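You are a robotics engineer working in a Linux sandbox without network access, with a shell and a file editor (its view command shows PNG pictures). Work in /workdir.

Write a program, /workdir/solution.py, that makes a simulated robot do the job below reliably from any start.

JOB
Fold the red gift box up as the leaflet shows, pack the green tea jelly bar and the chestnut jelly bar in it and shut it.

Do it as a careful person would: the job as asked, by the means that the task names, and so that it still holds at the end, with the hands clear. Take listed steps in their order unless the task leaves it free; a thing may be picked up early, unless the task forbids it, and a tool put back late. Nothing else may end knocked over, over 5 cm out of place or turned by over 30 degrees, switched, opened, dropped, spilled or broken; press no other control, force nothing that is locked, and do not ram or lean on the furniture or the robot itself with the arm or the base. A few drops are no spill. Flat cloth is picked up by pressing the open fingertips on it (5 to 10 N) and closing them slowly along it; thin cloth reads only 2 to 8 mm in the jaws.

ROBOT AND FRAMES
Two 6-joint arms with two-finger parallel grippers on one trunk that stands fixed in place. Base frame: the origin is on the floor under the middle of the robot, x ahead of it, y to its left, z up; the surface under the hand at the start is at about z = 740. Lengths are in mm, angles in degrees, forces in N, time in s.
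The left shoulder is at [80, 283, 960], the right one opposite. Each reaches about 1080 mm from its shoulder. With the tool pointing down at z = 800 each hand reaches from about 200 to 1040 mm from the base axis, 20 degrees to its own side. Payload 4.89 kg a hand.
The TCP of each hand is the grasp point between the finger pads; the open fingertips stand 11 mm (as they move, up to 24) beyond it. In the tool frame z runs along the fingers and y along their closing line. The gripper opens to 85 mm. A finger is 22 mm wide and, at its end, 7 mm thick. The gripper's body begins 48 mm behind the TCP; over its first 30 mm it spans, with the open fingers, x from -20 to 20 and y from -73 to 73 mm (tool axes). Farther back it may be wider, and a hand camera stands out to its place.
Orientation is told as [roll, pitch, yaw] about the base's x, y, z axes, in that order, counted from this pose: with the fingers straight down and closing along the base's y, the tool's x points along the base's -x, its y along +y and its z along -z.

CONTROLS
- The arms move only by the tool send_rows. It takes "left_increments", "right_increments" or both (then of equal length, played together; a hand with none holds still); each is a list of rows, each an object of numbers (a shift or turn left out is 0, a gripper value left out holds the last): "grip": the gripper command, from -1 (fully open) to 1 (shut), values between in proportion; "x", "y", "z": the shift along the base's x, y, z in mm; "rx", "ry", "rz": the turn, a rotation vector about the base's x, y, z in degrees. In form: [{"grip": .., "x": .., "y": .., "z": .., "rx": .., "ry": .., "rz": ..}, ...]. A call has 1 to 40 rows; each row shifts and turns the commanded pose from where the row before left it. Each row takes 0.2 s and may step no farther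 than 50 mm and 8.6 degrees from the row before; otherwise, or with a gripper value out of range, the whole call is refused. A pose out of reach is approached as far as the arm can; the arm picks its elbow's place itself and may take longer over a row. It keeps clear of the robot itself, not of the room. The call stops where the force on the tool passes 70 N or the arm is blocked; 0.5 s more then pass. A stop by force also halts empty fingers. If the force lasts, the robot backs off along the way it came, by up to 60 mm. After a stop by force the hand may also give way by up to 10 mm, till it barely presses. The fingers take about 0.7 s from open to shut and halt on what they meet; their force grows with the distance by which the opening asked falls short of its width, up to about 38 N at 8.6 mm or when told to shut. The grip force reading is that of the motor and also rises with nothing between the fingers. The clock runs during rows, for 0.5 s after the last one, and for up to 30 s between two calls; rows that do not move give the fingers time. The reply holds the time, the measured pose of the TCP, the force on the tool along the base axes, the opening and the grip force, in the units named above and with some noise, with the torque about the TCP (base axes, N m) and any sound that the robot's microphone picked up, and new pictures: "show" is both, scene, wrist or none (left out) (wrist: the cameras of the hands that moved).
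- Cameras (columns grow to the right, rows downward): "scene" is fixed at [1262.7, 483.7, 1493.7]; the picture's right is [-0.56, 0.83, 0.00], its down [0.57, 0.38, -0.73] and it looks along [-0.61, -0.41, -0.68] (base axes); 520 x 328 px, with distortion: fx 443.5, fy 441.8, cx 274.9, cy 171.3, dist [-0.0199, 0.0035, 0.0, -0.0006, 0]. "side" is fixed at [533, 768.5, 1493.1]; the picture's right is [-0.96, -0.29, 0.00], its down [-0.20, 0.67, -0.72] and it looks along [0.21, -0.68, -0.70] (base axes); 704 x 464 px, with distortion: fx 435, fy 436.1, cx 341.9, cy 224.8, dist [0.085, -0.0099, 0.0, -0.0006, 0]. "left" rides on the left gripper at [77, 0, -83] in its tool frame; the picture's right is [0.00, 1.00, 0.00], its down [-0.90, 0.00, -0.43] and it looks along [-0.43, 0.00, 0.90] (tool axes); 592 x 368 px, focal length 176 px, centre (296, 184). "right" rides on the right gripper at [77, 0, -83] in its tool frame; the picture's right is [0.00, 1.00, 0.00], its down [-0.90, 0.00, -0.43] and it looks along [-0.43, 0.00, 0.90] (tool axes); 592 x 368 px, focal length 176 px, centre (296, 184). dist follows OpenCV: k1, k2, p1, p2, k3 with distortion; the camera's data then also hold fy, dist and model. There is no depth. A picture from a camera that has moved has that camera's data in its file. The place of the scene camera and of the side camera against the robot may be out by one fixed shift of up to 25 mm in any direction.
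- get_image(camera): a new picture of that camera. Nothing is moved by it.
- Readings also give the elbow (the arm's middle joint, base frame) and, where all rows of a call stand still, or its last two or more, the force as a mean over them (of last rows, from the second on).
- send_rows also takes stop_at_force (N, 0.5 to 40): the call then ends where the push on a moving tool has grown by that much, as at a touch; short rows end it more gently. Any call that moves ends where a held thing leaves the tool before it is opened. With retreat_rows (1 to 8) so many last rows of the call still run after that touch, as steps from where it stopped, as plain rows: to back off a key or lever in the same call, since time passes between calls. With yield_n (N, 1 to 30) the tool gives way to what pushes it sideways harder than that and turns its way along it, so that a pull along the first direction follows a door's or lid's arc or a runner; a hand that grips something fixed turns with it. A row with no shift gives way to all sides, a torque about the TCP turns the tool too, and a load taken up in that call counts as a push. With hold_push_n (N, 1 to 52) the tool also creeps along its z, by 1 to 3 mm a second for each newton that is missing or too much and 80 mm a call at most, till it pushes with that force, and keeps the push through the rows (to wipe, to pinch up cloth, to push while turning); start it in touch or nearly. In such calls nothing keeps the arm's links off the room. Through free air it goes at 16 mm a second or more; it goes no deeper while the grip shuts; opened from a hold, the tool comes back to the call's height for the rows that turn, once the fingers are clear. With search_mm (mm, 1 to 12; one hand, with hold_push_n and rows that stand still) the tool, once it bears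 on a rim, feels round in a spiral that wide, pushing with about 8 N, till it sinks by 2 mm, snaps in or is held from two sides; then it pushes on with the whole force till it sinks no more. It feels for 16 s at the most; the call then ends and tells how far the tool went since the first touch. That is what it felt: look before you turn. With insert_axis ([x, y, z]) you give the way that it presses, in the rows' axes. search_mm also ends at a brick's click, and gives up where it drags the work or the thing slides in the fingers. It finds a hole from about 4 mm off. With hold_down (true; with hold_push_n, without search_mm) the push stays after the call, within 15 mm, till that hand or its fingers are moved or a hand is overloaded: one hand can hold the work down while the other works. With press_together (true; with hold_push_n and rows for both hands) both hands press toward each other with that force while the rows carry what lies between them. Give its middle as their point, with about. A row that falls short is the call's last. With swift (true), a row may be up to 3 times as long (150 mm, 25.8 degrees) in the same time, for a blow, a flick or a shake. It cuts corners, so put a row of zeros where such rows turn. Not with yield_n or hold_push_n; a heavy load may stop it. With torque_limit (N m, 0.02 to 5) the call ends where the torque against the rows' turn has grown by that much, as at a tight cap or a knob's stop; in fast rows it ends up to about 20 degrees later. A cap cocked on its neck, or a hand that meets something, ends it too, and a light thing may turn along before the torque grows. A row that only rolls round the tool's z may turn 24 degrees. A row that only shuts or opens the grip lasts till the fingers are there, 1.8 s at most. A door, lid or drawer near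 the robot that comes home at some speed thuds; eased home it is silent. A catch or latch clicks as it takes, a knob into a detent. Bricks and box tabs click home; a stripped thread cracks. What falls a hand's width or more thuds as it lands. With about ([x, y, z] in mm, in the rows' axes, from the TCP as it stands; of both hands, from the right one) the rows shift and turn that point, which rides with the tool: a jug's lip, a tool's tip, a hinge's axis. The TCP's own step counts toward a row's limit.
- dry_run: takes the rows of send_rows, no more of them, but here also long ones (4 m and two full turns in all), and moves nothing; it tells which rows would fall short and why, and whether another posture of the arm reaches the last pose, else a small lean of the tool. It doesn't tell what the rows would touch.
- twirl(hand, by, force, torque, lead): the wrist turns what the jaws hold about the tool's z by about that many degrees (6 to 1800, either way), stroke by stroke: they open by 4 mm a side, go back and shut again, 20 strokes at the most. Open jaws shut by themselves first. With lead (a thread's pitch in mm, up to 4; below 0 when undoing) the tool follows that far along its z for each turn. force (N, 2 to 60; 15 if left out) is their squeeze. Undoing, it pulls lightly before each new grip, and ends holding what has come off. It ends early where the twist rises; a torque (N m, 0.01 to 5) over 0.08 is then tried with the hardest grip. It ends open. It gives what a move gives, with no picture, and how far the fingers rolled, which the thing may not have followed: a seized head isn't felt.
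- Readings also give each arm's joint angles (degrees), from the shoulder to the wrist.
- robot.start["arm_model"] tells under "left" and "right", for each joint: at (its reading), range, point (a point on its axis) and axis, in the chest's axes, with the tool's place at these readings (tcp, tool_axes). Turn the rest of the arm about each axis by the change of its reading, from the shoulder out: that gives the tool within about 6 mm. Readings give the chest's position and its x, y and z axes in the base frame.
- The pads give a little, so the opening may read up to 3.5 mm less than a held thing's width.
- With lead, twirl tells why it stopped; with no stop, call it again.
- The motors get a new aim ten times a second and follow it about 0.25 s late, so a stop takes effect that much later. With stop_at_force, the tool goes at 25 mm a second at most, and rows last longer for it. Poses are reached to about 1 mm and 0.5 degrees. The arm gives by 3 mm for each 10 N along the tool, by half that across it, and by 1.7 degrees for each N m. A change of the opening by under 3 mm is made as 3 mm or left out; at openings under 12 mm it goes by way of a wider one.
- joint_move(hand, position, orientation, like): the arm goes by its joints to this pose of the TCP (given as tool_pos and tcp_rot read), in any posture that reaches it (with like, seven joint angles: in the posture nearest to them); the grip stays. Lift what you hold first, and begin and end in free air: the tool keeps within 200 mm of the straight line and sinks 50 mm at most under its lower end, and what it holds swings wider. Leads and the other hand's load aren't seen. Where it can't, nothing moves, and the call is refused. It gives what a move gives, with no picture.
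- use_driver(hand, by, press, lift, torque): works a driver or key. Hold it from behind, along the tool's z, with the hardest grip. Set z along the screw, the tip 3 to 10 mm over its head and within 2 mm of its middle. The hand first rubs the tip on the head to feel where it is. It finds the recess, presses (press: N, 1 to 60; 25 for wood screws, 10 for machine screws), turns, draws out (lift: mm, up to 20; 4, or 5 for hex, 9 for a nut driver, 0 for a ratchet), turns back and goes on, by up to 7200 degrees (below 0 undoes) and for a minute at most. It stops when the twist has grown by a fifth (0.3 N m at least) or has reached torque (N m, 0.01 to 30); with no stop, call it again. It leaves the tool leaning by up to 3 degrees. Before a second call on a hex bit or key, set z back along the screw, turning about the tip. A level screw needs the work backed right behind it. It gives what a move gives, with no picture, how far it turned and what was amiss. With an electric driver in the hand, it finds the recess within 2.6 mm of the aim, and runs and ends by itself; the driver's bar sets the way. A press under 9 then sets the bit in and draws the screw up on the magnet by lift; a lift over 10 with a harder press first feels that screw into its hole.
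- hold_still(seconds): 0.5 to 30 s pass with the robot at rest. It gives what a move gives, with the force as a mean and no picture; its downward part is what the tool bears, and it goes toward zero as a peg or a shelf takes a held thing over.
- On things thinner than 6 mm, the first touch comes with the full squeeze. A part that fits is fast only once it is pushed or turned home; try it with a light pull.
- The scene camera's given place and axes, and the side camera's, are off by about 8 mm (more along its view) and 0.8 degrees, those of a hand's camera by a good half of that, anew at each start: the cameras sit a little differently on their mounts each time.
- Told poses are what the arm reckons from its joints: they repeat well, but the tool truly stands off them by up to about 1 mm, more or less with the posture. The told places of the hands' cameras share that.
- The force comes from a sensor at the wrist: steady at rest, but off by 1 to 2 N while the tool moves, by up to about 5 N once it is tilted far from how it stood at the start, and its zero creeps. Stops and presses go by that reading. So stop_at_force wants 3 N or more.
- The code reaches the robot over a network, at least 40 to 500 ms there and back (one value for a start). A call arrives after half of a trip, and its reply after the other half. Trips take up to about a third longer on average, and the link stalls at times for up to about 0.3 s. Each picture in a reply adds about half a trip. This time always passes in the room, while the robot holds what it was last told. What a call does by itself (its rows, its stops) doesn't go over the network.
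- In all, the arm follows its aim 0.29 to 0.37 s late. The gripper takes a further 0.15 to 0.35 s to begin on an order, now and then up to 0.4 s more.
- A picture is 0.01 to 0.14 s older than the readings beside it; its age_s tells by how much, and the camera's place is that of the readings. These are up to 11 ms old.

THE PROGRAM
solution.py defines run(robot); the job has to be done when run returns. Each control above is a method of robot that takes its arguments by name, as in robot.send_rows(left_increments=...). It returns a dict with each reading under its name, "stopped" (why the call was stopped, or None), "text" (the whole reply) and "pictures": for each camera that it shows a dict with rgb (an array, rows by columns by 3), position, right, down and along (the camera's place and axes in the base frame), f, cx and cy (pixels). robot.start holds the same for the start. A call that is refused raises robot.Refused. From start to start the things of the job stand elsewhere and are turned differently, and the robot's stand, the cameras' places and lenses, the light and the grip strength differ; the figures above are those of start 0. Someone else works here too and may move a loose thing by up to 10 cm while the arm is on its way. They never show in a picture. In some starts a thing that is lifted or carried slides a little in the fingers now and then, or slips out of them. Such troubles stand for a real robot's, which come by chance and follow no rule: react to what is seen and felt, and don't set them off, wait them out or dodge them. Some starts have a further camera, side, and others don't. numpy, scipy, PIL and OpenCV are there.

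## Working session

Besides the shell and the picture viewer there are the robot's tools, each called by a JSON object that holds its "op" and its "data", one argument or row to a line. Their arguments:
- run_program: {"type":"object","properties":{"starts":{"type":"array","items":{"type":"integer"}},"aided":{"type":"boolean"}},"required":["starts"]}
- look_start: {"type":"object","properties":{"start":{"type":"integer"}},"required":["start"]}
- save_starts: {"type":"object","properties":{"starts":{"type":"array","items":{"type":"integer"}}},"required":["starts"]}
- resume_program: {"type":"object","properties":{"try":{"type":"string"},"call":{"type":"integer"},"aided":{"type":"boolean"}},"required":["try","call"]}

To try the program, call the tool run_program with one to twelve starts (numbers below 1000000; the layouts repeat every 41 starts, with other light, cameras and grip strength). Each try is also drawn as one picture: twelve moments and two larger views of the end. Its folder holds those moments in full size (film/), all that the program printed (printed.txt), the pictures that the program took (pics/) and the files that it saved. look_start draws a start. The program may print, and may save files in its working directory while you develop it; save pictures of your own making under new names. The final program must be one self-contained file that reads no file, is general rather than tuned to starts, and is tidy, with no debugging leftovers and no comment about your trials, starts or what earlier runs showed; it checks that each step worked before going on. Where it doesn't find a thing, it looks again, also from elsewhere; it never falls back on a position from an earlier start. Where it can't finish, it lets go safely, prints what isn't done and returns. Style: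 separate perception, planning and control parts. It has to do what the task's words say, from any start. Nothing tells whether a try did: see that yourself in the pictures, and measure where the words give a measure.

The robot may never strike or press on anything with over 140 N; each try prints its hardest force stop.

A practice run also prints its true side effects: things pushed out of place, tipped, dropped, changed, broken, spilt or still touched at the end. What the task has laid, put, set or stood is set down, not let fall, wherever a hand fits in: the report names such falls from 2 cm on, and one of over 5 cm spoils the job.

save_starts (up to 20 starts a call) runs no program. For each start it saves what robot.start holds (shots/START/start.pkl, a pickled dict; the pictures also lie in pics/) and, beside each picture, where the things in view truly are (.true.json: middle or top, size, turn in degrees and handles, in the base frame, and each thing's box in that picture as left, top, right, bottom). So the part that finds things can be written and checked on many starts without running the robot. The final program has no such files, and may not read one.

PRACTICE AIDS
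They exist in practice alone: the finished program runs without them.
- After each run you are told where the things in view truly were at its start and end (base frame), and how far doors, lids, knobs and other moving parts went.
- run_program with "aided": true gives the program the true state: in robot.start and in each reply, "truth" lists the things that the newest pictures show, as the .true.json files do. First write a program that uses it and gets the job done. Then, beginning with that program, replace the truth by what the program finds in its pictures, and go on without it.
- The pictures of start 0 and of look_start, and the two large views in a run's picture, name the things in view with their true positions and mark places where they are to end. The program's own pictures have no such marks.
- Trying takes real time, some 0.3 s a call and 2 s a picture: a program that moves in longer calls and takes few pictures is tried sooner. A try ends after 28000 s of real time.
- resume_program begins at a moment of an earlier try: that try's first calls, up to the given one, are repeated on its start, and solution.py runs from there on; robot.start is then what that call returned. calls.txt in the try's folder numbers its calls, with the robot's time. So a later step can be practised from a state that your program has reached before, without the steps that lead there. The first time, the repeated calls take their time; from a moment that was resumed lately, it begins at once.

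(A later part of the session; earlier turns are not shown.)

```bash
cd /workdir; cat src/50_hands.py; cat dev/dbg.py; cat dev/mk.sh dev/mkt.sh dev/build.sh
```

```text
# ======================================================================================
# Control: paths become rows for the arms.
# ======================================================================================

def between(start, path, step, turn_step):
    """Fills a path of (position, axes[, opening]) with poses one row apart."""
    (here, axes), poses = start, []
    for there, new_axes, *gap in path:
        twist = Rotation.from_matrix(new_axes @ axes.T).as_rotvec(degrees=True)
        count = int(max(1, np.ceil(np.linalg.norm(there - here) / step - 1e-6),
                        np.ceil(np.linalg.norm(twist) / turn_step - 1e-6)))
        for part in np.arange(1, count + 1) / count:
            turned = Rotation.from_rotvec(part * twist, degrees=True).as_matrix() @ axes
            poses.append((here + part * (there - here), turned, *gap))
        here, axes = there, new_axes
    return poses


def rows_along(start, poses):
    (here, axes), rows = start, []
    for there, new_axes, *gap in poses:
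        twist = Rotation.from_matrix(new_axes @ axes.T).as_rotvec(degrees=True)
        rows.append(dict(zip(("x", "y", "z", "rx", "ry", "rz"), map(float, (*(there - here), *twist)))))
        if gap:
            rows[-1]["grip"] = float(np.clip(1 - gap[0] / 42.5, -1, 1))
        here, axes = there, new_axes
    return rows


class Hands:
    """Turns paths into rows and keeps track of what the arms were told."""

    def __init__(self, robot):
        self.robot, self.reply = robot, robot.start
        self.aim = {hand: self.pose(hand) for hand in HAND.values()}
        self.clicks = 0

    def pose(self, hand):
        tilt = Rotation.from_euler("xyz", self.reply[hand + "_tcp_rot"], degrees=True)
        return vec(*self.reply[hand + "_tool_pos"]), tilt.as_matrix() @ DOWN

    def point(self, hand, tool_point):
        position, axes = self.pose(hand)
        return position + axes @ tool_point

    def force(self, hand):
        return vec(*self.reply[hand + "_wrist_force"])

    def gap(self, hand):
        return self.reply[hand + "_finger_gap"]

    def move_both(self, paths, step=45.0, turn_step=8.4, rest=0, settle=False, restarts=3, exact=True, **options):
        """Plays a path for each hand named; tells whether a touch ended it.

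        With settle the path ends in free air, and the next one starts from the pose measured there.
        Card that leaves the jaws ends a call; the path is then taken up again, that many times.
        """
        rest = max(rest, 2 * settle)
        left = {hand: between(self.aim[hand], path, step, turn_step) for hand, path in paths.items()}
        while True:
            count = min(40, max(map(len, left.values())) + rest)
            rows = {hand + "_increments": (rows_along(self.aim[hand], poses) + [{"x": 0.0}] * 40)[:count]
                    for hand, poses in left.items()}
            self.reply = self.robot.send_rows(**rows, **options)
            self.clicks += str(self.reply.get("heard", "")).count("click")
            stopped = self.reply["stopped"] or ""
            if "left the tool" in stopped and restarts:
                restarts -= 1
                done = int(re.search(r"row (\d+)", stopped).group(1))
                self.aim.update({hand: self.pose(hand) for hand in paths})
                left = {hand: between(self.aim[hand], poses[min(done, len(poses)) - 1:], step, turn_step)
                        for hand, poses in left.items()}
                continue
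            if stopped:
                self.aim.update({hand: self.pose(hand) for hand in paths})
                if "stop_at_force" in options:
                    return True
                raise Failed("the arm met something: " + stopped)
            short = [str(why) for key, why in self.reply.items() if "out of reach" in key]
            if short and exact:
                self.aim.update({hand: self.pose(hand) for hand in paths})
                raise Failed("the arm cannot get there: " + short[0])
            for hand, poses in left.items():
                if poses:
                    self.aim[hand] = poses[:count][-1][:2]
                self._follow(hand, options.get("hold_push_n"), options.get("insert_axis"))
            left = {hand: poses[count:] for hand, poses in left.items()}
            if not any(left.values()):
                break
        if settle:
            self.aim.update({hand: self.pose(hand) for hand in paths})
        return False

    def _follow(self, hand, push, way):
        """Corrects the aim where the robot crept on by itself or fell short."""
        (aim, axes), there = self.aim[hand], self.pose(hand)[0]
        if push:
            way = vec(*way)
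            give = (0.15 + 0.15 * (way @ axes[:, 2]) ** 2) * max(0.0, -self.force(hand) @ way)
            self.aim[hand] = (aim + way * ((there - aim) @ way + give), axes)

    def move(self, hand, path, **options):
        return self.move_both({hand: path}, **options)

    def shift(self, hand, by, **options):
        here, axes = self.aim[hand]
        return self.move(hand, [(here + by, axes)], **options)

    def touch(self, hand, by, force=3.0):
        """Moves slowly till the hand meets something; tells whether it did."""
        axes = self.aim[hand][1]
        met = self.shift(hand, by, step=2.0, stop_at_force=force)
        self.aim[hand] = (self.aim[hand][0], axes)
        return met

    def push(self, hand, way, newtons, path=(), rest=0, **options):
        """Keeps up a push along `way` while the hand follows the path."""
        self.move(hand, path, rest=rest, hold_push_n=newtons, insert_axis=[float(v) for v in way], **options)
        return -self.force(hand) @ way

    def press(self, hand, newtons):
        """Presses straight down and keeps pressing while the other hand works."""
        return self.push(hand, -UP, newtons, rest=5, hold_down=True)

    def pictures(self, hands):
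        """A new picture from each of these hands, which are at rest."""
        return [View(hand, self.robot.get_image(camera=hand)["pictures"][hand]) for hand in hands]


# ---- development only
import pickle,zlib,base64,time
np.set_printoptions(suppress=True,precision=1,linewidth=200)
SH={'left front ear':'LF','right front ear':'RF','left back ear':'LB','right back ear':'RB','left side':'LS','right side':'RS','front wall':'FW','wall top':'WT','inner wall':'IW','back wall':'BW','lid':'LID','flap':'FL','left wing':'LW','right wing':'RW'}
TRUTH={}
LOG=open('log.txt','w')
def take(r):
    t=r.get('truth') or []
    if isinstance(t,dict): t=t.get('things',[])
    for x in t: TRUTH[x['name'].replace('red gift box ','').replace('lid wing','wing').replace('lid flap','flap')]=x
class Spy:
    def __init__(s,robot,n=0): s.r=robot; s.start=robot.start; s.Refused=robot.Refused; s.n=n; s.t=0; take(robot.start)
    def __getattr__(s,name):
        f=getattr(s.r,name)
        def call(**kw):
            r=f(**kw); s.n+=1; take(r); s.t=r.get('clock',s.t)
            if name=='send_rows':
                line=f"{s.n} t={r['clock']}"
                for h in ('left','right'):
                    if h+'_increments' in kw: line+=f" {h[0]}[{len(kw[h+'_increments'])}] {r[h+'_tool_pos']} F{r[h+'_wrist_force']} g{r[h+'_finger_gap']}/{r[h+'_grip_force']}"
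                    else: line+=f" ({h[0]} F{r[h+'_wrist_force']})"
                extra=[l for l in r['text'].split('\n') if not l.startswith(('left_','right_','clock','chest','truth')) and 'joints allow' not in l and l.strip()]
                LOG.write(line+' '+' | '.join(extra)[:260].replace('the force on the tool changed by as much as was asked; the commanded pose now lies on the row\'s line, as far along as the tool got','F')+'\n'); LOG.flush()
                if s.watch: s.show()
            else:
                LOG.write(f"{s.n} {name} {kw if len(str(kw))<80 else ''}\n")
                if name=='get_image': s.pic[kw['camera']]=(s.n,r['pictures'][kw['camera']])
            return r
        return call
    pic={}; watch=None
    def show(s):
        TRUTH.clear()
        for c in s.watch: r=s.r.get_image(camera=c); s.n+=1; take(r)
        b=TRUTH.get('red gift box')
        LOG.write('     T '+' '.join(f"{v}={TRUTH[k]['now']:.0f}" for k,v in SH.items() if k in TRUTH and abs(TRUTH[k]['now'])>1.5)+(f" {b['centre']} {b['yaw']}" if b else '')+f" gaps {r.get('left_finger_gap')} {r.get('right_finger_gap')}\n")
def dev_run(robot,state=None,first=0,last=99,call=0,test=None):
    spy=Spy(robot,call); job=Job(spy)
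    if state:
        d=pickle.loads(zlib.decompress(base64.b64decode(state)))
        job.eyes.height,job.eyes.mounts,job.folds=d['height'],d['mounts'],d['folds']
        job.box=Frame(*d['box']); job.bars={k:Frame(*v) for k,v in d['bars'].items()}
        job.table=Table(d['corner'],d['free']); job.places=Places(job.table,job.eyes.height)
    box0,bar0=job.eyes.box,job.eyes.bar
    def box(views,frame,folds,unsure=()):
        before=dict(folds); r=box0(views,frame,folds,unsure); b=TRUTH.get('red gift box')
        pickle.dump(dict(pics={v.hand:spy.pic[v.hand][1] for v in views},frame=(frame.origin,frame.yaw),folds=before,unsure=list(unsure),height=job.eyes.height,mounts=job.eyes.mounts,truth=dict(TRUTH)),open(f'look{spy.n:03d}.pkl','wb'))
        line=f"  look{spy.n} "+('none' if r is None else f"{r.origin[:2]} {r.yaw:.1f} a={job.eyes.agreement:.2f}")
        if r and b: line+=f" err{r.origin[:2]-b['centre'][:2]} {wrap(r.yaw-b['yaw']):.1f}"
        line+=' '+' '.join(f"{SH[k]}={folds.get(k,0):.0f}"+(f"/{TRUTH[k]['now']:.0f}" if k in TRUTH else '') for k in unsure)
        LOG.write(line+'\n'); return r
    def bar(views,colour,*a):
        r=bar0(views,colour,*a); b=TRUTH.get({c:n for n,c in BARS.values()}[colour])
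        LOG.write(f"  bar{spy.n} {colour} "+('none' if r is None else f"{r.origin[:2]} {r.yaw:.1f} a={job.eyes.agreement:.2f}")+(f" err{r.origin[:2]-b['centre'][:2]} {wrap(r.yaw-b['yaw'],180):.1f}" if r and b else '')+'\n'); return r
    job.eyes.box,job.eyes.bar=box,bar
    job.spy=spy
    if test and not test(job): LOG.close(); return
    for i,(what,step) in enumerate(job.steps()):
        if not first<=i<=last: continue
        LOG.write(f"== {i} {what} after call {spy.n} t={spy.t}\n")
        if i:
            d=dict(height=job.eyes.height,mounts=job.eyes.mounts,folds=job.folds,box=(job.box.origin,job.box.yaw),bars={k:(v.origin,v.yaw) for k,v in job.bars.items()},corner=job.table.corner,free=job.table.clearance>0)
            open(f'state{i}.txt','w').write(f"{spy.n} "+base64.b64encode(zlib.compress(pickle.dumps(d))).decode())
        try: step()
        except Failed as e:
            print('FAILED',i,what,e,'call',spy.n); LOG.write(f'FAILED {e}\n'); break
        if i==0: LOG.write(f"  height {job.eyes.height:.1f} near {job.table.near} places {job.places.tray.origin} {job.places.lid.origin} {job.places.shut.origin} {job.eyes.mounts}\n")
    LOG.close()
#!/bin/bash
# mk.sh [last]  |  mk.sh RUN first [last]
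cd /workdir
if [ $# -ge 2 ]; then read n st < runs/$1/state$2.txt; echo "resume $1 at call $n"
printf 'def run(robot):\n    dev_run(robot,"%s",%s,%s,%s)\n' "$st" $2 ${3:-99} $n | dev/build.sh
else printf 'def run(robot):\n    dev_run(robot,last=%s)\n' ${1:-99} | dev/build.sh; fi
#!/bin/bash
# mkt.sh RUN state < test source (defines test(job))
cd /workdir; read n st < runs/$1/state$2.txt; echo "resume $1 at call $n"
(cat -; printf '\ndef run(robot):\n    dev_run(robot,"%s",call=%s,test=test)\n' "$st" $n) | dev/build.sh
#!/bin/bash
cd /workdir; cat src/*.py dev/dbg.py - > solution.py; python3 -m py_compile solution.py
```

```bash
cd /workdir; cat src/60_job.py
```

```text
# ======================================================================================
# The job: each step is done, looked at, and done again if it did not work.
# ======================================================================================

TRIES = 3


class Job:
    def __init__(self, robot):
        self.hands, self.eyes = Hands(robot), Eyes(ROUGH_TABLE_HEIGHT)
        self.table = self.places = self.box = None
        self.folds, self.bars = {}, {}

    def steps(self):
        return [
            ("find the box and the bars", self.survey),
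            ("lay the blank square to the robot", self.lay_out),
            ("fold the left side up", lambda: self.fold_side(-1)),
            ("fold the right side up", lambda: self.fold_side(1)),
            ("fold the left ears in", lambda: self.fold_ears(-1)),
            ("fold the right ears in", lambda: self.fold_ears(1)),
            ("fold the front wall over and lock its tabs", self.fold_front),
            ("crease the left wing", lambda: self.fold_wing(-1)),
            ("crease the right wing", lambda: self.fold_wing(1)),
            ("crease the flap", self.fold_flap),
            ("fold the back wall up", self.fold_back),
            ("pack the " + BARS[-1][0], lambda: self.pack(-1)),
            ("pack the " + BARS[1][0], lambda: self.pack(1)),
            ("shut the lid", self.shut),
        ]

    # ---- looking

    def view_from(self, poses):
        paths = {HAND[side]: [pose] for side, pose in poses.items()}
        self.hands.move_both(paths, settle=True)
        return self.hands.pictures(paths)

    def overview(self, x=None, y=220):
        x = self.table.near + 270 if x is None else x
        return self.view_from({side: overview_pose(side, x, self.eyes.height, y) for side in HAND})

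    def other_views(self):
        """Pictures of the whole table, from one place after another."""
        for ahead, y in ((270, 220), (170, 330), (380, 300)):
            yield self.overview(self.table.near + ahead, y)

    def find_anywhere(self, views, folds):
        middle = (700, 0) if self.table is None else (self.table.near + 280, 0)
        yaws = SQUARE + np.arange(-60, 61, 4) if folds else np.arange(-180, 180, 4)
        return self.eyes.search(views, box_parts(folds), "red", middle, 360, yaws)

    def look(self, sides=HAND, hoped=None):
        """Finds the box anew; with the folds' angles hoped for, it also sees what they have become."""
        guesses = [{**self.folds, **hoped}, dict(self.folds)] if hoped else [self.folds]

        def best(views, anywhere):
            fits = []
            for folds in guesses:
                start = self.find_anywhere(views, folds) if anywhere else self.box
                found = start and self.eyes.box(views, start, folds, list(hoped or ()))
                if found:
                    fits.append((self.eyes.agreement, found, folds))
                    if self.eyes.agreement > 0.85:
                        break
            return max(fits, key=lambda fit: fit[0], default=None)

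        middle = self.box.to_base((0, 20 if self.folds.get("back wall") else 55, 0))
        middle[0] = min(middle[0], self.places.tray.origin[0] + 100)
        fit = best(self.view_from({side: look_pose(side, middle) for side in sides}), False)
        if fit is None and len(sides) == 2:
            fit = next(filter(None, (best(views, True) for views in self.other_views())), None)
        if fit is None:
            raise Failed("the box is not to be seen as it should be")
        _, self.box, self.folds = fit

    def find_bar(self, side, views=None):
        """Finds a bar anywhere on the table."""
        def on_table(points):
            return self.table.room(points) > 10

        middle = (self.table.near + 320, -side * 200)
        bar = views and self.eyes.bar(views, BARS[side][1], middle, 400, on_table)
        others = self.other_views()
        while not bar:
            views = next(others, None)
            if views is None:
                raise Failed(f"the {BARS[side][0]} is not to be seen")
            bar = self.eyes.bar(views, BARS[side][1], middle, 400, on_table)
        self.bars[side] = bar

    def survey(self):
        """Maps the table, feels its height, and learns from the flat blank how the cameras sit."""
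        hands, eyes = self.hands, self.eyes
        hands.move_both({hand: [(vec(*here[:2], eyes.height + 390), axes)] for hand, (here, axes) in hands.aim.items()})
        for stations in (((470, 220), (700, 220)), ((420, 330), (600, 150), (780, 300)), ((520, 160), (660, 360))):
            far = [view for x, y in stations for view in self.overview(x, y)]
            blank = self.find_anywhere(far, {})
            blank = blank and eyes.calibrate(far, blank)
            if not blank:
                continue
            self.table = eyes.table(far, blank)
            middle = blank.to_base((0, 55, 0))
            middle[:2] = min(middle[0], self.table.near + 300), np.clip(middle[1], -80, 80)
            near = self.view_from({side: look_pose(side, middle) for side in HAND})
            blank = eyes.calibrate(far + near, blank)
            if blank and self.feel_table(blank):
                self.box = eyes.calibrate(far + near, blank, felt=True)
                if self.box:
                    self.table = eyes.table(far, self.box)
                    self.places = Places(self.table, eyes.height)
                    return
        raise Failed("the flat box is not to be seen")

    def feel_table(self, blank):
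        """Touches the mat beside the blank's middle; tells whether it was at about the height seen."""
        hands, eyes = self.hands, self.eyes
        spots = map_cells(vec(self.table.near + 200, 0, eyes.height), 200)[::3, ::3].reshape(-1, 3)
        beyond = np.abs(blank.from_base(spots)[:, :2] - (0, 0)) - (60, 40)
        spot = spots[np.argmin(np.maximum(beyond, 0).sum(1) + 0.01 * np.linalg.norm(spots - blank.origin, axis=1))]
        side = -1 if spot[1] > 0 else 1
        above = [Frame(spot, SQUARE).pose((0, 0, z), outward(side), TIP, 0) for z in (120, 40)]
        hands.move_both({HAND[side]: above, HAND[-side]: [overview_pose(-side, 550, eyes.height, 420)]}, settle=True)
        hands.shift(HAND[side], -26 * UP, step=5.0, stop_at_force=4)
        met = hands.touch(HAND[side], -30 * UP)
        felt = hands.point(HAND[side], TIP)[2] - CARD
        hands.move(HAND[side], above[:1], settle=True)
        if met and abs(felt - eyes.height) < 14:
            eyes.height = felt
            return True
        return False

    # ---- trying again

    def back_off(self):
        """Loosens the jaws and takes both hands up."""
        hands, paths = self.hands, {}
        for hand in HAND.values():
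            here, axes = hands.aim[hand] = hands.pose(hand)
            gap = hands.gap(hand) + (12 if hands.reply[hand + "_grip_force"] > 5 else 0)
            paths[hand] = [(here, axes, gap)] * 4 + [(vec(*here[:2], max(here[2], self.eyes.height + 190)), axes)]
        hands.move_both(paths, step=25, settle=True, exact=False)

    def until(self, done, action, check, tries=TRIES):
        for _ in range(tries):
            if done():
                return
            try:
                action()
            except Failed as trouble:
                print("Backing off:", trouble)
                self.back_off()
            check()
        if not done():
            raise Failed("it did not work in several tries")

    def fold(self, action, wanted, along=None):
        """Does a fold till it shows; wanted holds (least, expected, most) for each angle."""
        def done():
            return all(least <= self.folds.get(name, 0) <= most for name, (least, _, most) in wanted.items())

        hoped = {**{name: angles[1] for name, angles in wanted.items()}, **(along or {})}
        self.until(done, action, lambda: self.look(hoped=hoped))

    # ---- laying the blank out

    def lay_out(self):
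        def in_the_way():
            frames = sweep(self.box, self.places.tray, self.table)
            return [side for side, bar in self.bars.items()
                    if leeway(bar.to_base(bar_parts()[0]), frames, self.places).min() < 12]

        def done():
            goal = self.places.tray
            return (abs(wrap(self.box.yaw - goal.yaw)) < 4.5 and np.linalg.norm(self.box.origin - goal.origin) < 25
                    and not in_the_way())

        def action():
            frames, blocking = sweep(self.box, self.places.tray, self.table), in_the_way()
            for side in blocking:
                self.park(side, parking_place(side, self.bars[side], frames, self.places, self.table))
            if not blocking:
                self.slide_blank(frames)

        def check():
            for views in self.other_views():
                found = self.find_anywhere(views, {})
                found = found and self.eyes.box(views, found, {})
                if found:
                    self.box = found
                    for side in BARS:
                        self.find_bar(side, views)
                    return
            raise Failed("the flat box is not to be seen")

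        check()
        self.until(done, action, check, tries=8)

    def slide_blank(self, frames):
        """Presses both hands' fingertips on the blank, which then slides over the mat with them."""
        hands, paths = self.hands, sweep_paths(frames)
        hands.move_both({hand: raised(path[:1], 200) for hand, path in paths.items()}, settle=True)
        found = self.eyes.box(hands.pictures(paths), self.box, {})
        if found is None or np.linalg.norm(found.origin - self.box.origin) > 10:
            raise Failed("the blank is not where it was")
        hands.move_both({hand: raised(path[:1], 12) for hand, path in paths.items()})
        heights = dict.fromkeys(paths, -1.0)
        for _ in range(2):
            hands.move_both({hand: raised(path[:1], heights[hand]) for hand, path in paths.items()}, step=4, rest=2)
            for hand in paths:
                heights[hand] += GIVE * (hands.force(hand)[2] - 13)
        if min(hands.force(hand)[2] for hand in paths) < 6:
            raise Failed("the fingers met no card")
        hands.move_both({hand: raised(path, heights[hand]) for hand, path in paths.items()}, step=30)
        hands.move_both({hand: raised(path[-1:], 120) for hand, path in paths.items()})

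    # ---- bars

    def pick(self, side):
        """Grips a bar across its width, after a look from right above it; gives its frame as gripped."""
        hands, hand = self.hands, HAND[side]
        bar = as_gripped(side, self.bars[side])
        hands.move(hand, [bar_pose(bar, 170, 85)])
        for _ in range(TRIES):
            seen = self.eyes.bar(self.view_from({side: bar_pose(bar, 70, 85)}), BARS[side][1], bar.origin, 130)
            if seen is None:
                raise Failed(f"the {BARS[side][0]} is not where it was")
            before, bar = bar, as_gripped(side, seen)
            if np.linalg.norm(bar.origin - before.origin) < 12:
                break
        hands.move(hand, [bar_pose(bar, 60, 72), bar_pose(bar, 26, 72)], rest=1)
        if hands.move(hand, [bar_pose(bar, 0)], step=5, stop_at_force=8):
            raise Failed(f"the fingers came down on something at the {BARS[side][0]}")
        hands.move(hand, [bar_pose(bar, 0, 48)], rest=5)
        self.check_grip(hand)
        return bar

    def check_grip(self, hand):
        if not (48.5 < self.hands.gap(hand) < 57 and self.hands.reply[hand + "_grip_force"] > 5):
            raise Failed("the bar is not in the jaws")

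    def carry(self, hand, path, place, height):
        """Carries the bar to above a place and sets it down; if it will not go down, takes it back."""
        hands, start = self.hands, self.hands.aim[hand]
        hands.move(hand, path, step=30, rest=1, restarts=0)
        self.check_grip(hand)
        if height > 12 and hands.move(hand, [bar_pose(place, 10)], step=5, stop_at_force=5, restarts=0):
            if hands.pose(hand)[0][2] > bar_pose(place, 30)[0][2]:
                hands.move(hand, path[::-1], step=30, rest=1, restarts=0)
                self.set_down(hand, start)
                raise Failed("the bar met the box's wall")
        self.set_down(hand, bar_pose(place, 0))

    def set_down(self, hand, pose):
        hands = self.hands
        hands.move(hand, [(pose[0] - 5 * UP, pose[1])], step=2, stop_at_force=3, restarts=0)
        hands.move(hand, [(*hands.aim[hand], 58)], rest=3)
        hands.shift(hand, 110 * UP, step=25)

    def park(self, side, place):
        bar = self.pick(side)
        self.carry(HAND[side], [bar_pose(bar, 12), bar_pose(place, 12)], place, 12)

    def packed(self, side):
        """Tells whether a bar lies on the box's floor, clear of the flap and the wings."""
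        corners = self.box.from_base(self.bars[side].to_base(bar_parts()[0]))
        return (side * corners[:, 0]).min() > 0 and np.all(np.abs(corners[:, :2] - (0, 2)) < (80, 57))

    def pack(self, side):
        hands, hand = self.hands, HAND[side]

        def action():
            self.look()
            bar = self.pick(side)
            self.carry(hand, carry_path(bar, self.box, side), bar_slot(self.box, side), 66)

        def check():
            slot = bar_slot(self.box, side)
            hands.move(hand, [bar_pose(slot, 190, 85)])
            views = self.view_from({side: bar_pose(slot, 130, 85)})
            self.box = self.eyes.box(views, self.box, self.folds) or self.box
            bar = self.eyes.bar(views, BARS[side][1], slot.origin, 70)
            if bar:
                self.bars[side] = bar
            else:
                self.find_bar(side)

        self.until(lambda: self.packed(side), action, check, tries=5)

    # ---- folding

    def hold(self, side, spot, place, lean=(0.36, 0)):
        """One hand presses the box down at a spot and slides it to its place; the other takes a last look."""
        hands, hand = self.hands, HAND[side]
        axes, spot = tool_axes(side * RIGHT, vec(side * lean[0], lean[1], 1)), vec(*spot, 0)
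        hands.move(hand, [self.box.pose(spot + z * UP, axes, TIP, 0) for z in (140, 75)], rest=1)
        self.look([-side])
        hands.move(hand, [self.box.pose(spot + z * UP, axes, TIP) for z in (75, 13)])
        if not hands.touch(hand, -16 * UP, 4):
            raise Failed("the fingers met no card")
        way = (place.origin - self.box.origin) * (1, 1, 0)
        if np.linalg.norm(way) > 6:
            hands.push(hand, -UP, 14, rest=4)
            here, axes = hands.aim[hand]
            hands.move(hand, [(here + way * (1 + 1.5 / np.linalg.norm(way)), axes)] * 2 + [(here + way, axes)], step=20)
            self.box = Frame(self.box.origin + way, self.box.yaw)
        hands.press(hand, 24)
        self.look([-side])
        if np.linalg.norm((self.box.from_base(hands.point(hand, TIP)) - spot)[:2]) > 12 + 0.3 * np.linalg.norm(way):
            raise Failed("the box is not held where it should be")

    def let_go(self, side):
        self.hands.shift(HAND[side], 125 * UP)

    def flick(self, hand, panel, top=40):
        """Feels for the table and the panel's edge, then lifts the edge."""
        hands = self.hands

        def fingertip():
            return self.box.from_base(hands.point(hand, panel.lead)) - panel.edge

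        def resistance():
            return (hands.force(hand) - free) @ self.box.axes @ panel.out

        hands.move(hand, [panel.at(5, 110), panel.at(5, 7)], settle=True)
        free = hands.force(hand)
        on_table = hands.move(hand, [panel.at(5, -4)], step=2, stop_at_force=3)
        panel.edge[2] += fingertip()[2] if on_table else 0
        sink = 1.5 if on_table else 4
        for _ in range(TRIES):
            for reach in (4, 7, 10):
                hands.move(hand, [panel.at(5, -sink)] * (reach == 4) + [panel.at(-reach, -sink)], step=4, rest=1)
                if resistance() > 7:
                    break
            else:
                raise Failed("the fingers met no edge")
            panel.edge += (fingertip() @ panel.out + 0.6) * panel.out
            hands.move(hand, panel.flick(top))
            lifted = resistance() > 1.5
            hands.move(hand, [panel.at(8, panel.depth * sin(top)), panel.at(8, 6)], settle=True)
            if lifted:
                return
        raise Failed("the edge did not come up")

    def raise_panel(self, side, name, panel, peak):
        if self.folds.get(name, 0) < 10:
            self.flick(HAND[side], panel)
        else:
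            self.hands.move(HAND[side], [panel.at(8, 110), panel.at(8, 6)], settle=True)
        self.hands.move(HAND[side], panel.fold(peak))
        self.let_go(-side)

    def fold_side(self, side):
        name = HAND[side] + " side"

        def action():
            self.hold(-side, (-side * 25, 0), self.places.tray)
            self.raise_panel(side, name, Panel(self.box, (side * 143, 0), side * RIGHT, 52), 180)
        self.fold(action, {name: (75, 86, 100)}, {f"{HAND[side]} {end} ear": -38 for end in ("front", "back")})

    def fold_ears(self, side):
        ears = {1: HAND[side] + " back ear", -1: HAND[side] + " front ear"}

        def action():
            self.hold(-side, (-side * 25, 0), self.box)
            for end, name in ears.items():
                if self.folds[name] < 80:
                    self.hands.move(HAND[side], ear_path(self.box, side, end, 86))
            self.let_go(-side)
        self.fold(action, {name: (80, 92, 106) for name in ears.values()}, {HAND[side] + " side": 86})

    def fold_front(self):
        hands = self.hands

        def action():
            self.hold(-1, (0, 45), self.places.tray, lean=(0.3, 0.27))
            wall, top, inner = (self.folds.get(name, 0) for name in ("front wall", "wall top", "inner wall"))
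            panel = Panel(self.box, (0, -172), -BACK, 53)
            hands.move("right", [self.box.pose((70, -170, 140), panel.axes, TIP)])
            if wall + top + inner < 10:
                self.flick("right", panel, top=50)
                self.box = Frame(self.box.to_base((0, panel.edge[1] + 172, 0)), self.box.yaw)
            box = self.box
            if wall + top + inner < 115:
                hands.move("right", [panel.at(8, 6)] + front_path(box))
                hands.move("right", straddle_path(box, [(-73, -28, 52)]), step=6)
            else:
                hands.move("right", creased_front_path(box, wall), step=25)
            hands.move("right", straddle_path(box, [(-65.5, -27, 45), (-65.5, -35, 35)]), step=6)
            here, axes = hands.aim["left"]
            hands.move("left", [(here + 95 * UP, axes), ridge_pose(box, 110, 20)], settle=True)
            hands.move("right", straddle_path(box, [(-65.5, -44, 28), (-65.5, -52, 23), (-65.5, -58, 21)]), step=6)
            hands.move("left", [ridge_pose(box, 100), ridge_pose(box, 61)], settle=True)
            self.lock_tabs(box)
            hands.move("left", [ridge_pose(box, 120)])
            hands.move("right", straddle_path(box, [(-75, -45, 21), (-75, -45, 21), (-75, -45, 120)]))

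        self.fold(action, {"front wall": (84, 90, 96), "wall top": (60, 87, 115), "inner wall": (70, 92, 120)},
                  {f"{hand} side": 89 for hand in HAND.values()})
        self.folds.update({f"{hand} front ear": 90 for hand in HAND.values()})

    def lock_tabs(self, box):
        """Presses the wall down while the jaws narrow it, till the tabs click into the floor."""
        hands, heard = self.hands, self.hands.clicks
        for loose, tight in ((7.5, 4.4), (6.0, 2.5), (9.0, 5.5)):
            for gap, heights in ((loose, (50, 47, 45)), (tight, (44, 42, 40))):
                hands.move("right", [(*hands.aim["right"], gap)], rest=2)
                for height in heights:
                    hands.move("left", [ridge_pose(box, height)], step=4, rest=1)
                    if hands.clicks >= heard + 2:
                        return
                    if hands.force("left")[2] > 32:
                        break
            hands.move("left", [ridge_pose(box, 60)], step=6)
            hands.move("right", [(*hands.aim["right"], 14)], rest=2)

    def fold_wing(self, side):
        name = HAND[side] + " wing"

        def action():
            self.hold(-side, (-side * 25, 180), self.places.lid)
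            self.raise_panel(side, name, Panel(self.box, (side * 133.5, 194), side * RIGHT, 46), 180)
        self.fold(action, {name: (80, 92, 105)})

    def fold_flap(self):
        def action():
            self.hold(-1, (-25, 180), self.places.lid)
            panel = Panel(self.box, (20, 283.5), BACK, 44.8)
            self.hands.move("right", [self.box.pose((110, 280, 140), panel.axes, TIP)])
            self.raise_panel(1, "flap", panel, 120)
            self.hands.shift("right", self.box.axes @ vec(100, 0, 60))
        self.fold(action, {"flap": (45, 62, 90)})

    def fold_back(self):
        hands = self.hands

        def action():
            self.hold(-1, (-25, 0), self.places.lid, lean=(0.36, -0.2))
            box, start = self.box, self.folds.get("back wall", 0)
            hands.move("right", [wing_pose(box, start, 26, 110), wing_pose(box, start, 26, 50)], settle=True)
            hands.move("right", [wing_pose(box, start, gap) for gap in (26, 12, 0)], step=20, rest=3)
            hands.move("right", [wing_pose(box, wall, 0) for wall in (*np.arange(start, 90, 5), *range(90, 44, -5))]
                       + [wing_pose(box, 45, 24)] * 4 + [wing_pose(box, 45, 24, 70)], settle=True)
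            hands.shift("right", box.axes @ vec(60, -40, 30))
            way = (self.places.shut.origin - box.origin) * (1, 1, 0)
            if np.linalg.norm(way) > 20:
                hands.shift("left", way, step=20)
                self.box = Frame(box.origin + way, box.yaw)
            self.let_go(-1)
        self.fold(action, {"back wall": (22, 35, 75)}, {"lid": 0})

    def shut(self):
        hands = self.hands

        def action():
            self.look()
            box = self.box
            beside, over = lid_paths(box, self.folds["back wall"], self.folds["lid"])
            hands.move_both({"right": beside, "left": [stop_pose(box, 25, 150), stop_pose(box, 15)]}, settle=True)
            hands.move("left", [stop_pose(box)], step=8)
            hands.move("right", over, step=20)
            hands.move("left", [stop_pose(box, 50, 50), stop_pose(box, 60, 165)])
            hands.move("right", [lid_pose(box, 90, lid) for lid in range(46, 59, 4)], step=12)
            hands.move("left", [tuck_pose(box, 58, 50, off=50), tuck_pose(box, 58, 50, off=10)], settle=True)
            hands.move("left", [tuck_pose(box, 58, flap) for flap in range(50, 117, 11)])
            stages = [(61, 116, 30), (64, 116, 30), (67, 116, 30), (70, 116, 30), (73, 114, 24), (76, 108, 18)]
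            hands.move_both({"right": [lid_pose(box, 90, stage[0]) for stage in stages],
                             "left": [tuck_pose(box, *stage) for stage in stages]})
            hands.move("left", [tuck_pose(box, 76, 108, 18, off=15), box.pose((-90, -90, 150), outward(-1, 20), TIP)])
            if hands.move("right", [lid_pose(box, 90, lid) for lid in (80, 84, 88, 91)], step=3, rest=1, stop_at_force=8):
                print("The lid met something on its way down.")
            hands.shift("right", 90 * UP, step=15)

        self.fold(action, {"back wall": (84, 89, 95), "lid": (85, 91, 98), "flap": (75, 88, 105)})
        self.overview()
```

```bash
cd /workdir; grep -v '^[0-9]' runs/046_start23/log.txt | cut -c1-220; ls runs/046_start23 | head -80 | tr '\n' ' '; ls runs/046_start23/pics | tr '\n' ' '
```

```text
== 0 find the box and the bars after call 0 t=0
  height 740.2 near 304.0 places [458.    0.  740.2] [391.    0.  740.2] [481.    0.  740.2] {'left': array([ 2. , -1.2, -7.1,  0. , -0.4,  0.2]), 'right': array([ 2.2,  2.3, -0.8,  0.1, -0.2,  0.2])}
== 1 lay the blank square to the robot after call 14 t=20.5
  look17 [587.3 -44. ] 20.7 a=0.84 err[-0.7  0. ] -0.3 
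  bar17 green [536.6 356.7] -147.1 a=0.89 err[-0.4  0.7] -0.1
  bar17 yellow [ 690.  -315.7] -154.3 a=0.88 err[0.  0.3] -0.3
  look20 [587.3 -45. ] 20.5 a=0.86 err[-0.7 -1. ] -0.5 
  look28 [556.4 -53.1] -7.9 a=0.93 err[-0.6 -0.1] 0.1 
  bar28 green [536.9 356.8] -147.2 a=0.90 err[-0.1  0.8] -0.2
  bar28 yellow [ 690.3 -315.4] -154.4 a=0.86 err[0.3 0.6] -0.4
  look31 [556.1 -53.9] -8.1 a=0.92 err[-0.9 -0.9] -0.1 
  look39 [463.4   0.3] -94.0 a=0.89 err[-0.6  0.3] 0.0 
  bar39 green [536.8 356.8] -147.1 a=0.89 err[-0.2  0.8] -0.1
  bar39 yellow [ 690.2 -315.5] -154.3 a=0.86 err[0.2 0.5] -0.3
== 2 fold the left side up after call 39 t=61.2
  look42 [463.1   0.2] -94.1 a=0.76 err[-0.9  0.2] -0.1 
  look47 [463.1   0.2] -94.1 a=0.72 err[-0.9  0.2] -0.1 
  look57 [463.6  -0.2] -93.9 a=0.67 err[-1.4 -0.2] 0.1 LS=85/84 LF=-34/-33 LB=-37/-36
  look57 [463.6  -0.2] -93.9 a=0.64 err[-1.4 -0.2] 0.1 LS=38/84 LF=-1/-33 LB=0/-36
== 3 fold the right side up after call 57 t=94.7
  look60 [463.4  -0.5] -93.8 a=0.74 err[-1.6 -0.5] 0.2 
  look65 [463.5  -0.5] -93.8 a=0.68 err[-1.5 -0.5] 0.2 
  look75 [464.2   0.4] -94.0 a=0.62 err[-0.8  0.4] -0.0 RS=85/84 RF=-34/-33 RB=-38/-36
  look75 [464.2   0.5] -94.0 a=0.55 err[-0.8  0.5] -0.0 RS=38/84 RF=0/-33 RB=-10/-36
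== 4 fold the left ears in after call 75 t=124.9
  look78 [464.    0.4] -94.2 a=0.65 err[-1.   0.4] -0.2 
  look83 [464.4   0.2] -94.1 a=0.54 err[-0.6 -0.8] -0.1 
  look91 [468.7   1.1] -96.5 a=0.60 err[-0.3  0.1] 0.5 LB=92/89 LF=81/85 LS=86/83
  look91 [468.6   1.1] -96.5 a=0.59 err[-0.4  0.1] 0.5 LB=-37/89 LF=81/85 LS=85/83
== 5 fold the right ears in after call 91 t=174.2
  look94 [468.8   0.8] -96.3 a=0.65 err[-0.2 -0.2] 0.7 
  look99 [468.7   0.7] -96.3 a=0.61 err[-0.3 -0.3] 0.7 
  look107 [469.1   0.5] -96.4 a=0.67 err[-0.9  0.5] 0.6 RB=92/91 RF=91/91 RS=85/83
  look107 [469.2   0.5] -96.4 a=0.67 err[-0.8  0.5] 0.6 RB=91/91 RF=90/91 RS=85/83
== 6 fold the front wall over and lock its tabs after call 107 t=223.7
  look110 [468.9  -0.4] -96.2 a=0.65 err[-1.1 -0.4] 0.8 
  look117 [462.   0.] -96.1 a=0.62 err[-1. -1.] 0.9 
  look170 [456.3  -2.2] -95.5 a=0.80 err[-0.7 -0.2] 0.5 FW=41/52 WT=71/40 IW=41/71 LS=82/84 RS=82/83
  look170 [455.5  -2.2] -95.5 a=0.77 err[-1.5 -0.2] 0.5 FW=43/52 WT=99/40 IW=1/71 LS=85/84 RS=85/83
  look173 [456.1  -2.9] -95.2 a=0.79 err[-0.9 -0.9] 0.8 
  look178 [456.2  -2.8] -95.2 a=0.72 err[-0.8 -0.8] 0.8 
  look193 [456.8  -2.3] -95.3 a=0.80 err[-0.2 -0.3] -0.3 FW=88/90 WT=87/87 IW=92/92 LS=89/89 RS=91/89
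  look193 [456.7  -2.4] -95.3 a=0.78 err[-0.3 -0.4] -0.3 FW=88/90 WT=71/87 IW=40/92 LS=84/89 RS=91/89
== 7 crease the left wing after call 193 t=372.9
  look196 [456.4  -1.9] -95.5 a=0.81 err[-0.6  0.1] -0.5 
  look203 [409.8   1.6] -96.2 a=0.70 err[-0.2  0.6] -0.2 
  look213 [409.7   1. ] -95.9 a=0.73 err[-0.3 -0. ] 0.1 LW=92/87
  look213 [409.7   1. ] -95.9 a=0.73 err[-0.3 -0. ] 0.1 LW=91/87
== 8 crease the right wing after call 213 t=406.4
  look216 [409.7   0.3] -95.8 a=0.72 err[-0.3 -0.7] 0.2 
  look223 [396.9  -0.2] -95.5 a=0.58 err[-1.1 -1.2] 0.5 
  look233 [396.8   0.9] -95.8 a=0.61 err[-0.2 -0.1] 0.2 RW=91/87
  look233 [396.9   0.7] -95.7 a=0.59 err[-0.1 -0.3] 0.3 RW=62/87
== 9 crease the flap after call 233 t=439.3
  look236 [396.9  -0.3] -95.7 a=0.49 err[-0.1 -1.3] 0.3 
  look241 [396.8  -0.2] -95.7 a=0.48 err[-0.2 -1.2] 0.3 
  look253 [396.7   1. ] -95.9 a=0.59 err[-1.3  0. ] 0.1 FL=59/58
  look253 [396.7   1. ] -95.9 a=0.59 err[-1.3  0. ] 0.1 FL=59/58
== 10 fold the back wall up after call 253 t=473.7
  look256 [396.6   0.2] -95.8 a=0.54 err[-1.4 -0.8] 0.2 
  look261 [396.6   0.2] -95.8 a=0.51 err[-1.4 -0.8] 0.2 
  look270 [428.   -0.1] -96.5 a=0.66 err[-1.  -1.1] 0.5 BW=26/27 LID=0/-1
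  look270 [428.   -0.1] -96.5 a=0.66 err[-1.  -1.1] 0.5 BW=26/27 LID=0/-1
== 11 pack the green tea jelly bar after call 270 t=511.3
  look273 [427.6   0.1] -96.6 a=0.68 err[-1.4 -0.9] 0.4 
  bar276 green none
  look280 [428.7   1. ] -96.5 a=0.54 err[-0.3 -0. ] 0.5 
  bar280 green none
  bar283 green [536.9 356.5] -146.9 a=0.90 err[-0.1  0.5] 0.1
  look286 [427.9  -0. ] -96.6 a=0.65 err[-1.1 -1. ] 0.4 
  bar289 green none
  look293 [428.8   0.8] -96.5 a=0.49 err[-0.2 -0.2] 0.5 
  bar293 green none
  bar296 green [536.7 356.8] -147.2 a=0.89 err[-0.3  0.8] -0.2
  look299 [427.9  -0.2] -96.6 a=0.66 err[-1.1 -1.2] 0.4 
  bar302 green none
  look306 [428.7   1.1] -96.4 a=0.57 err[-0.3  0.1] 0.6 
  bar306 green none
  bar309 green [536.8 356.7] -147.2 a=0.89 err[-0.2  0.7] -0.2
  look312 [427.9  -0.2] -96.5 a=0.65 err[-1.1 -1.2] 0.5 
  bar315 green none
  look319 [428.4   1.1] -96.6 a=0.53 err[-0.6  0.1] 0.4 
  bar319 green none
  bar322 green [536.6 356.8] -146.8 a=0.88 err[-0.4  0.8] 0.2
  look325 [427.9  -0.2] -96.5 a=0.66 err[-1.1 -1.2] 0.5 
  bar328 green none
  look332 [428.6   0.8] -96.4 a=0.47 err[-0.4 -0.2] 0.6 
  bar332 green none
  bar335 green [536.8 356.9] -147.1 a=0.90 err[-0.2  0.9] -0.1
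FAILED it did not work in several tries
calls.txt film film.png log.txt look017.pkl look020.pkl look028.pkl look031.pkl look039.pkl look042.pkl look047.pkl look057.pkl look060.pkl look065.pkl look075.pkl look078.pkl look083.pkl look091.pkl look094.pkl look099.pkl look107.pkl look110.pkl look117.pkl look170.pkl look173.pkl look178.pkl look193.pkl look196.pkl look203.pkl look213.pkl look216.pkl look223.pkl look233.pkl look236.pkl look241.pkl look253.pkl look256.pkl look261.pkl look270.pkl look273.pkl look280.pkl look286.pkl look293.pkl look299.pkl look306.pkl look312.pkl look319.pkl look325.pkl look332.pkl pics printed.txt solution.py state1.txt state10.txt state11.txt state2.txt state3.txt state4.txt state5.txt state6.txt state7.txt state8.txt state9.txt 000_left.json 000_left.png 000_right.json 000_right.png 000_scene.json 000_scene.png 000_side.json 000_side.png 003_left.json 003_left.png 004_right.json 004_right.png 007_left.json 007_left.png 008_right.json 008_right.png 011_left.json 011_left.png 012_right.json 012_right.png 020_left.json 020_left.png 021_right.json 021_right.png 023_left.json 023_left.png 024_right.json 024_right.png 034_left.json 034_left.png 035_right.json 035_right.png 038_left.json 038_left.png 039_right.json 039_right.png 048_left.json 048_left.png 049_right.json 049_right.png 053_left.json 053_left.png 059_left.json 059_left.png 071_left.json 071_left.png 072_right.json 072_right.png 076_right.json 076_right.png 082_right.json 082_right.png 093_left.json 093_left.png 094_right.json 094_right.png 098_left.json 098_left.png 104_left.json 104_left.png 115_left.json 115_left.png 116_right.json 116_right.png 119_right.json 119_right.png 125_right.json 125_right.png 135_left.json 135_left.png 136_right.json 136_right.png 139_right.json 139_right.png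 147_right.json 147_right.png 205_left.json 205_left.png 206_right.json 206_right.png 209_right.json 209_right.png 214_right.json 214_right.png 230_left.json 230_left.png 231_right.json 231_right.png 234_left.json 234_left.png 242_left.json 242_left.png 252_left.json 252_left.png 253_right.json 253_right.png 256_right.json 256_right.png 263_right.json 263_right.png 273_left.json 273_left.png 274_right.json 274_right.png 277_right.json 277_right.png 283_right.json 283_right.png 295_left.json 295_left.png 296_right.json 296_right.png 299_right.json 299_right.png 304_right.json 304_right.png 313_left.json 313_left.png 314_right.json 314_right.png 316_left.json 316_left.png 317_right.json 317_right.png 320_left.json 320_left.png 324_left.json 324_left.png 327_left.json 327_left.png 328_right.json 328_right.png 330_left.json 330_left.png 331_right.json 331_right.png 334_left.json 334_left.png 338_left.json 338_left.png 340_left.json 340_left.png 341_right.json 341_right.png 343_left.json 343_left.png 344_right.json 344_right.png 348_left.json 348_left.png 352_left.json 352_left.png 354_left.json 354_left.png 355_right.json 355_right.png 357_left.json 357_left.png 358_right.json 358_right.png 361_left.json 361_left.png 365_left.json 365_left.png 368_left.json 368_left.png 369_right.json 369_right.png 371_left.json 371_left.png 372_right.json 372_right.png 375_left.json 375_left.png 379_left.json 379_left.png 381_left.json 381_left.png 382_right.json 382_right.png 
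```

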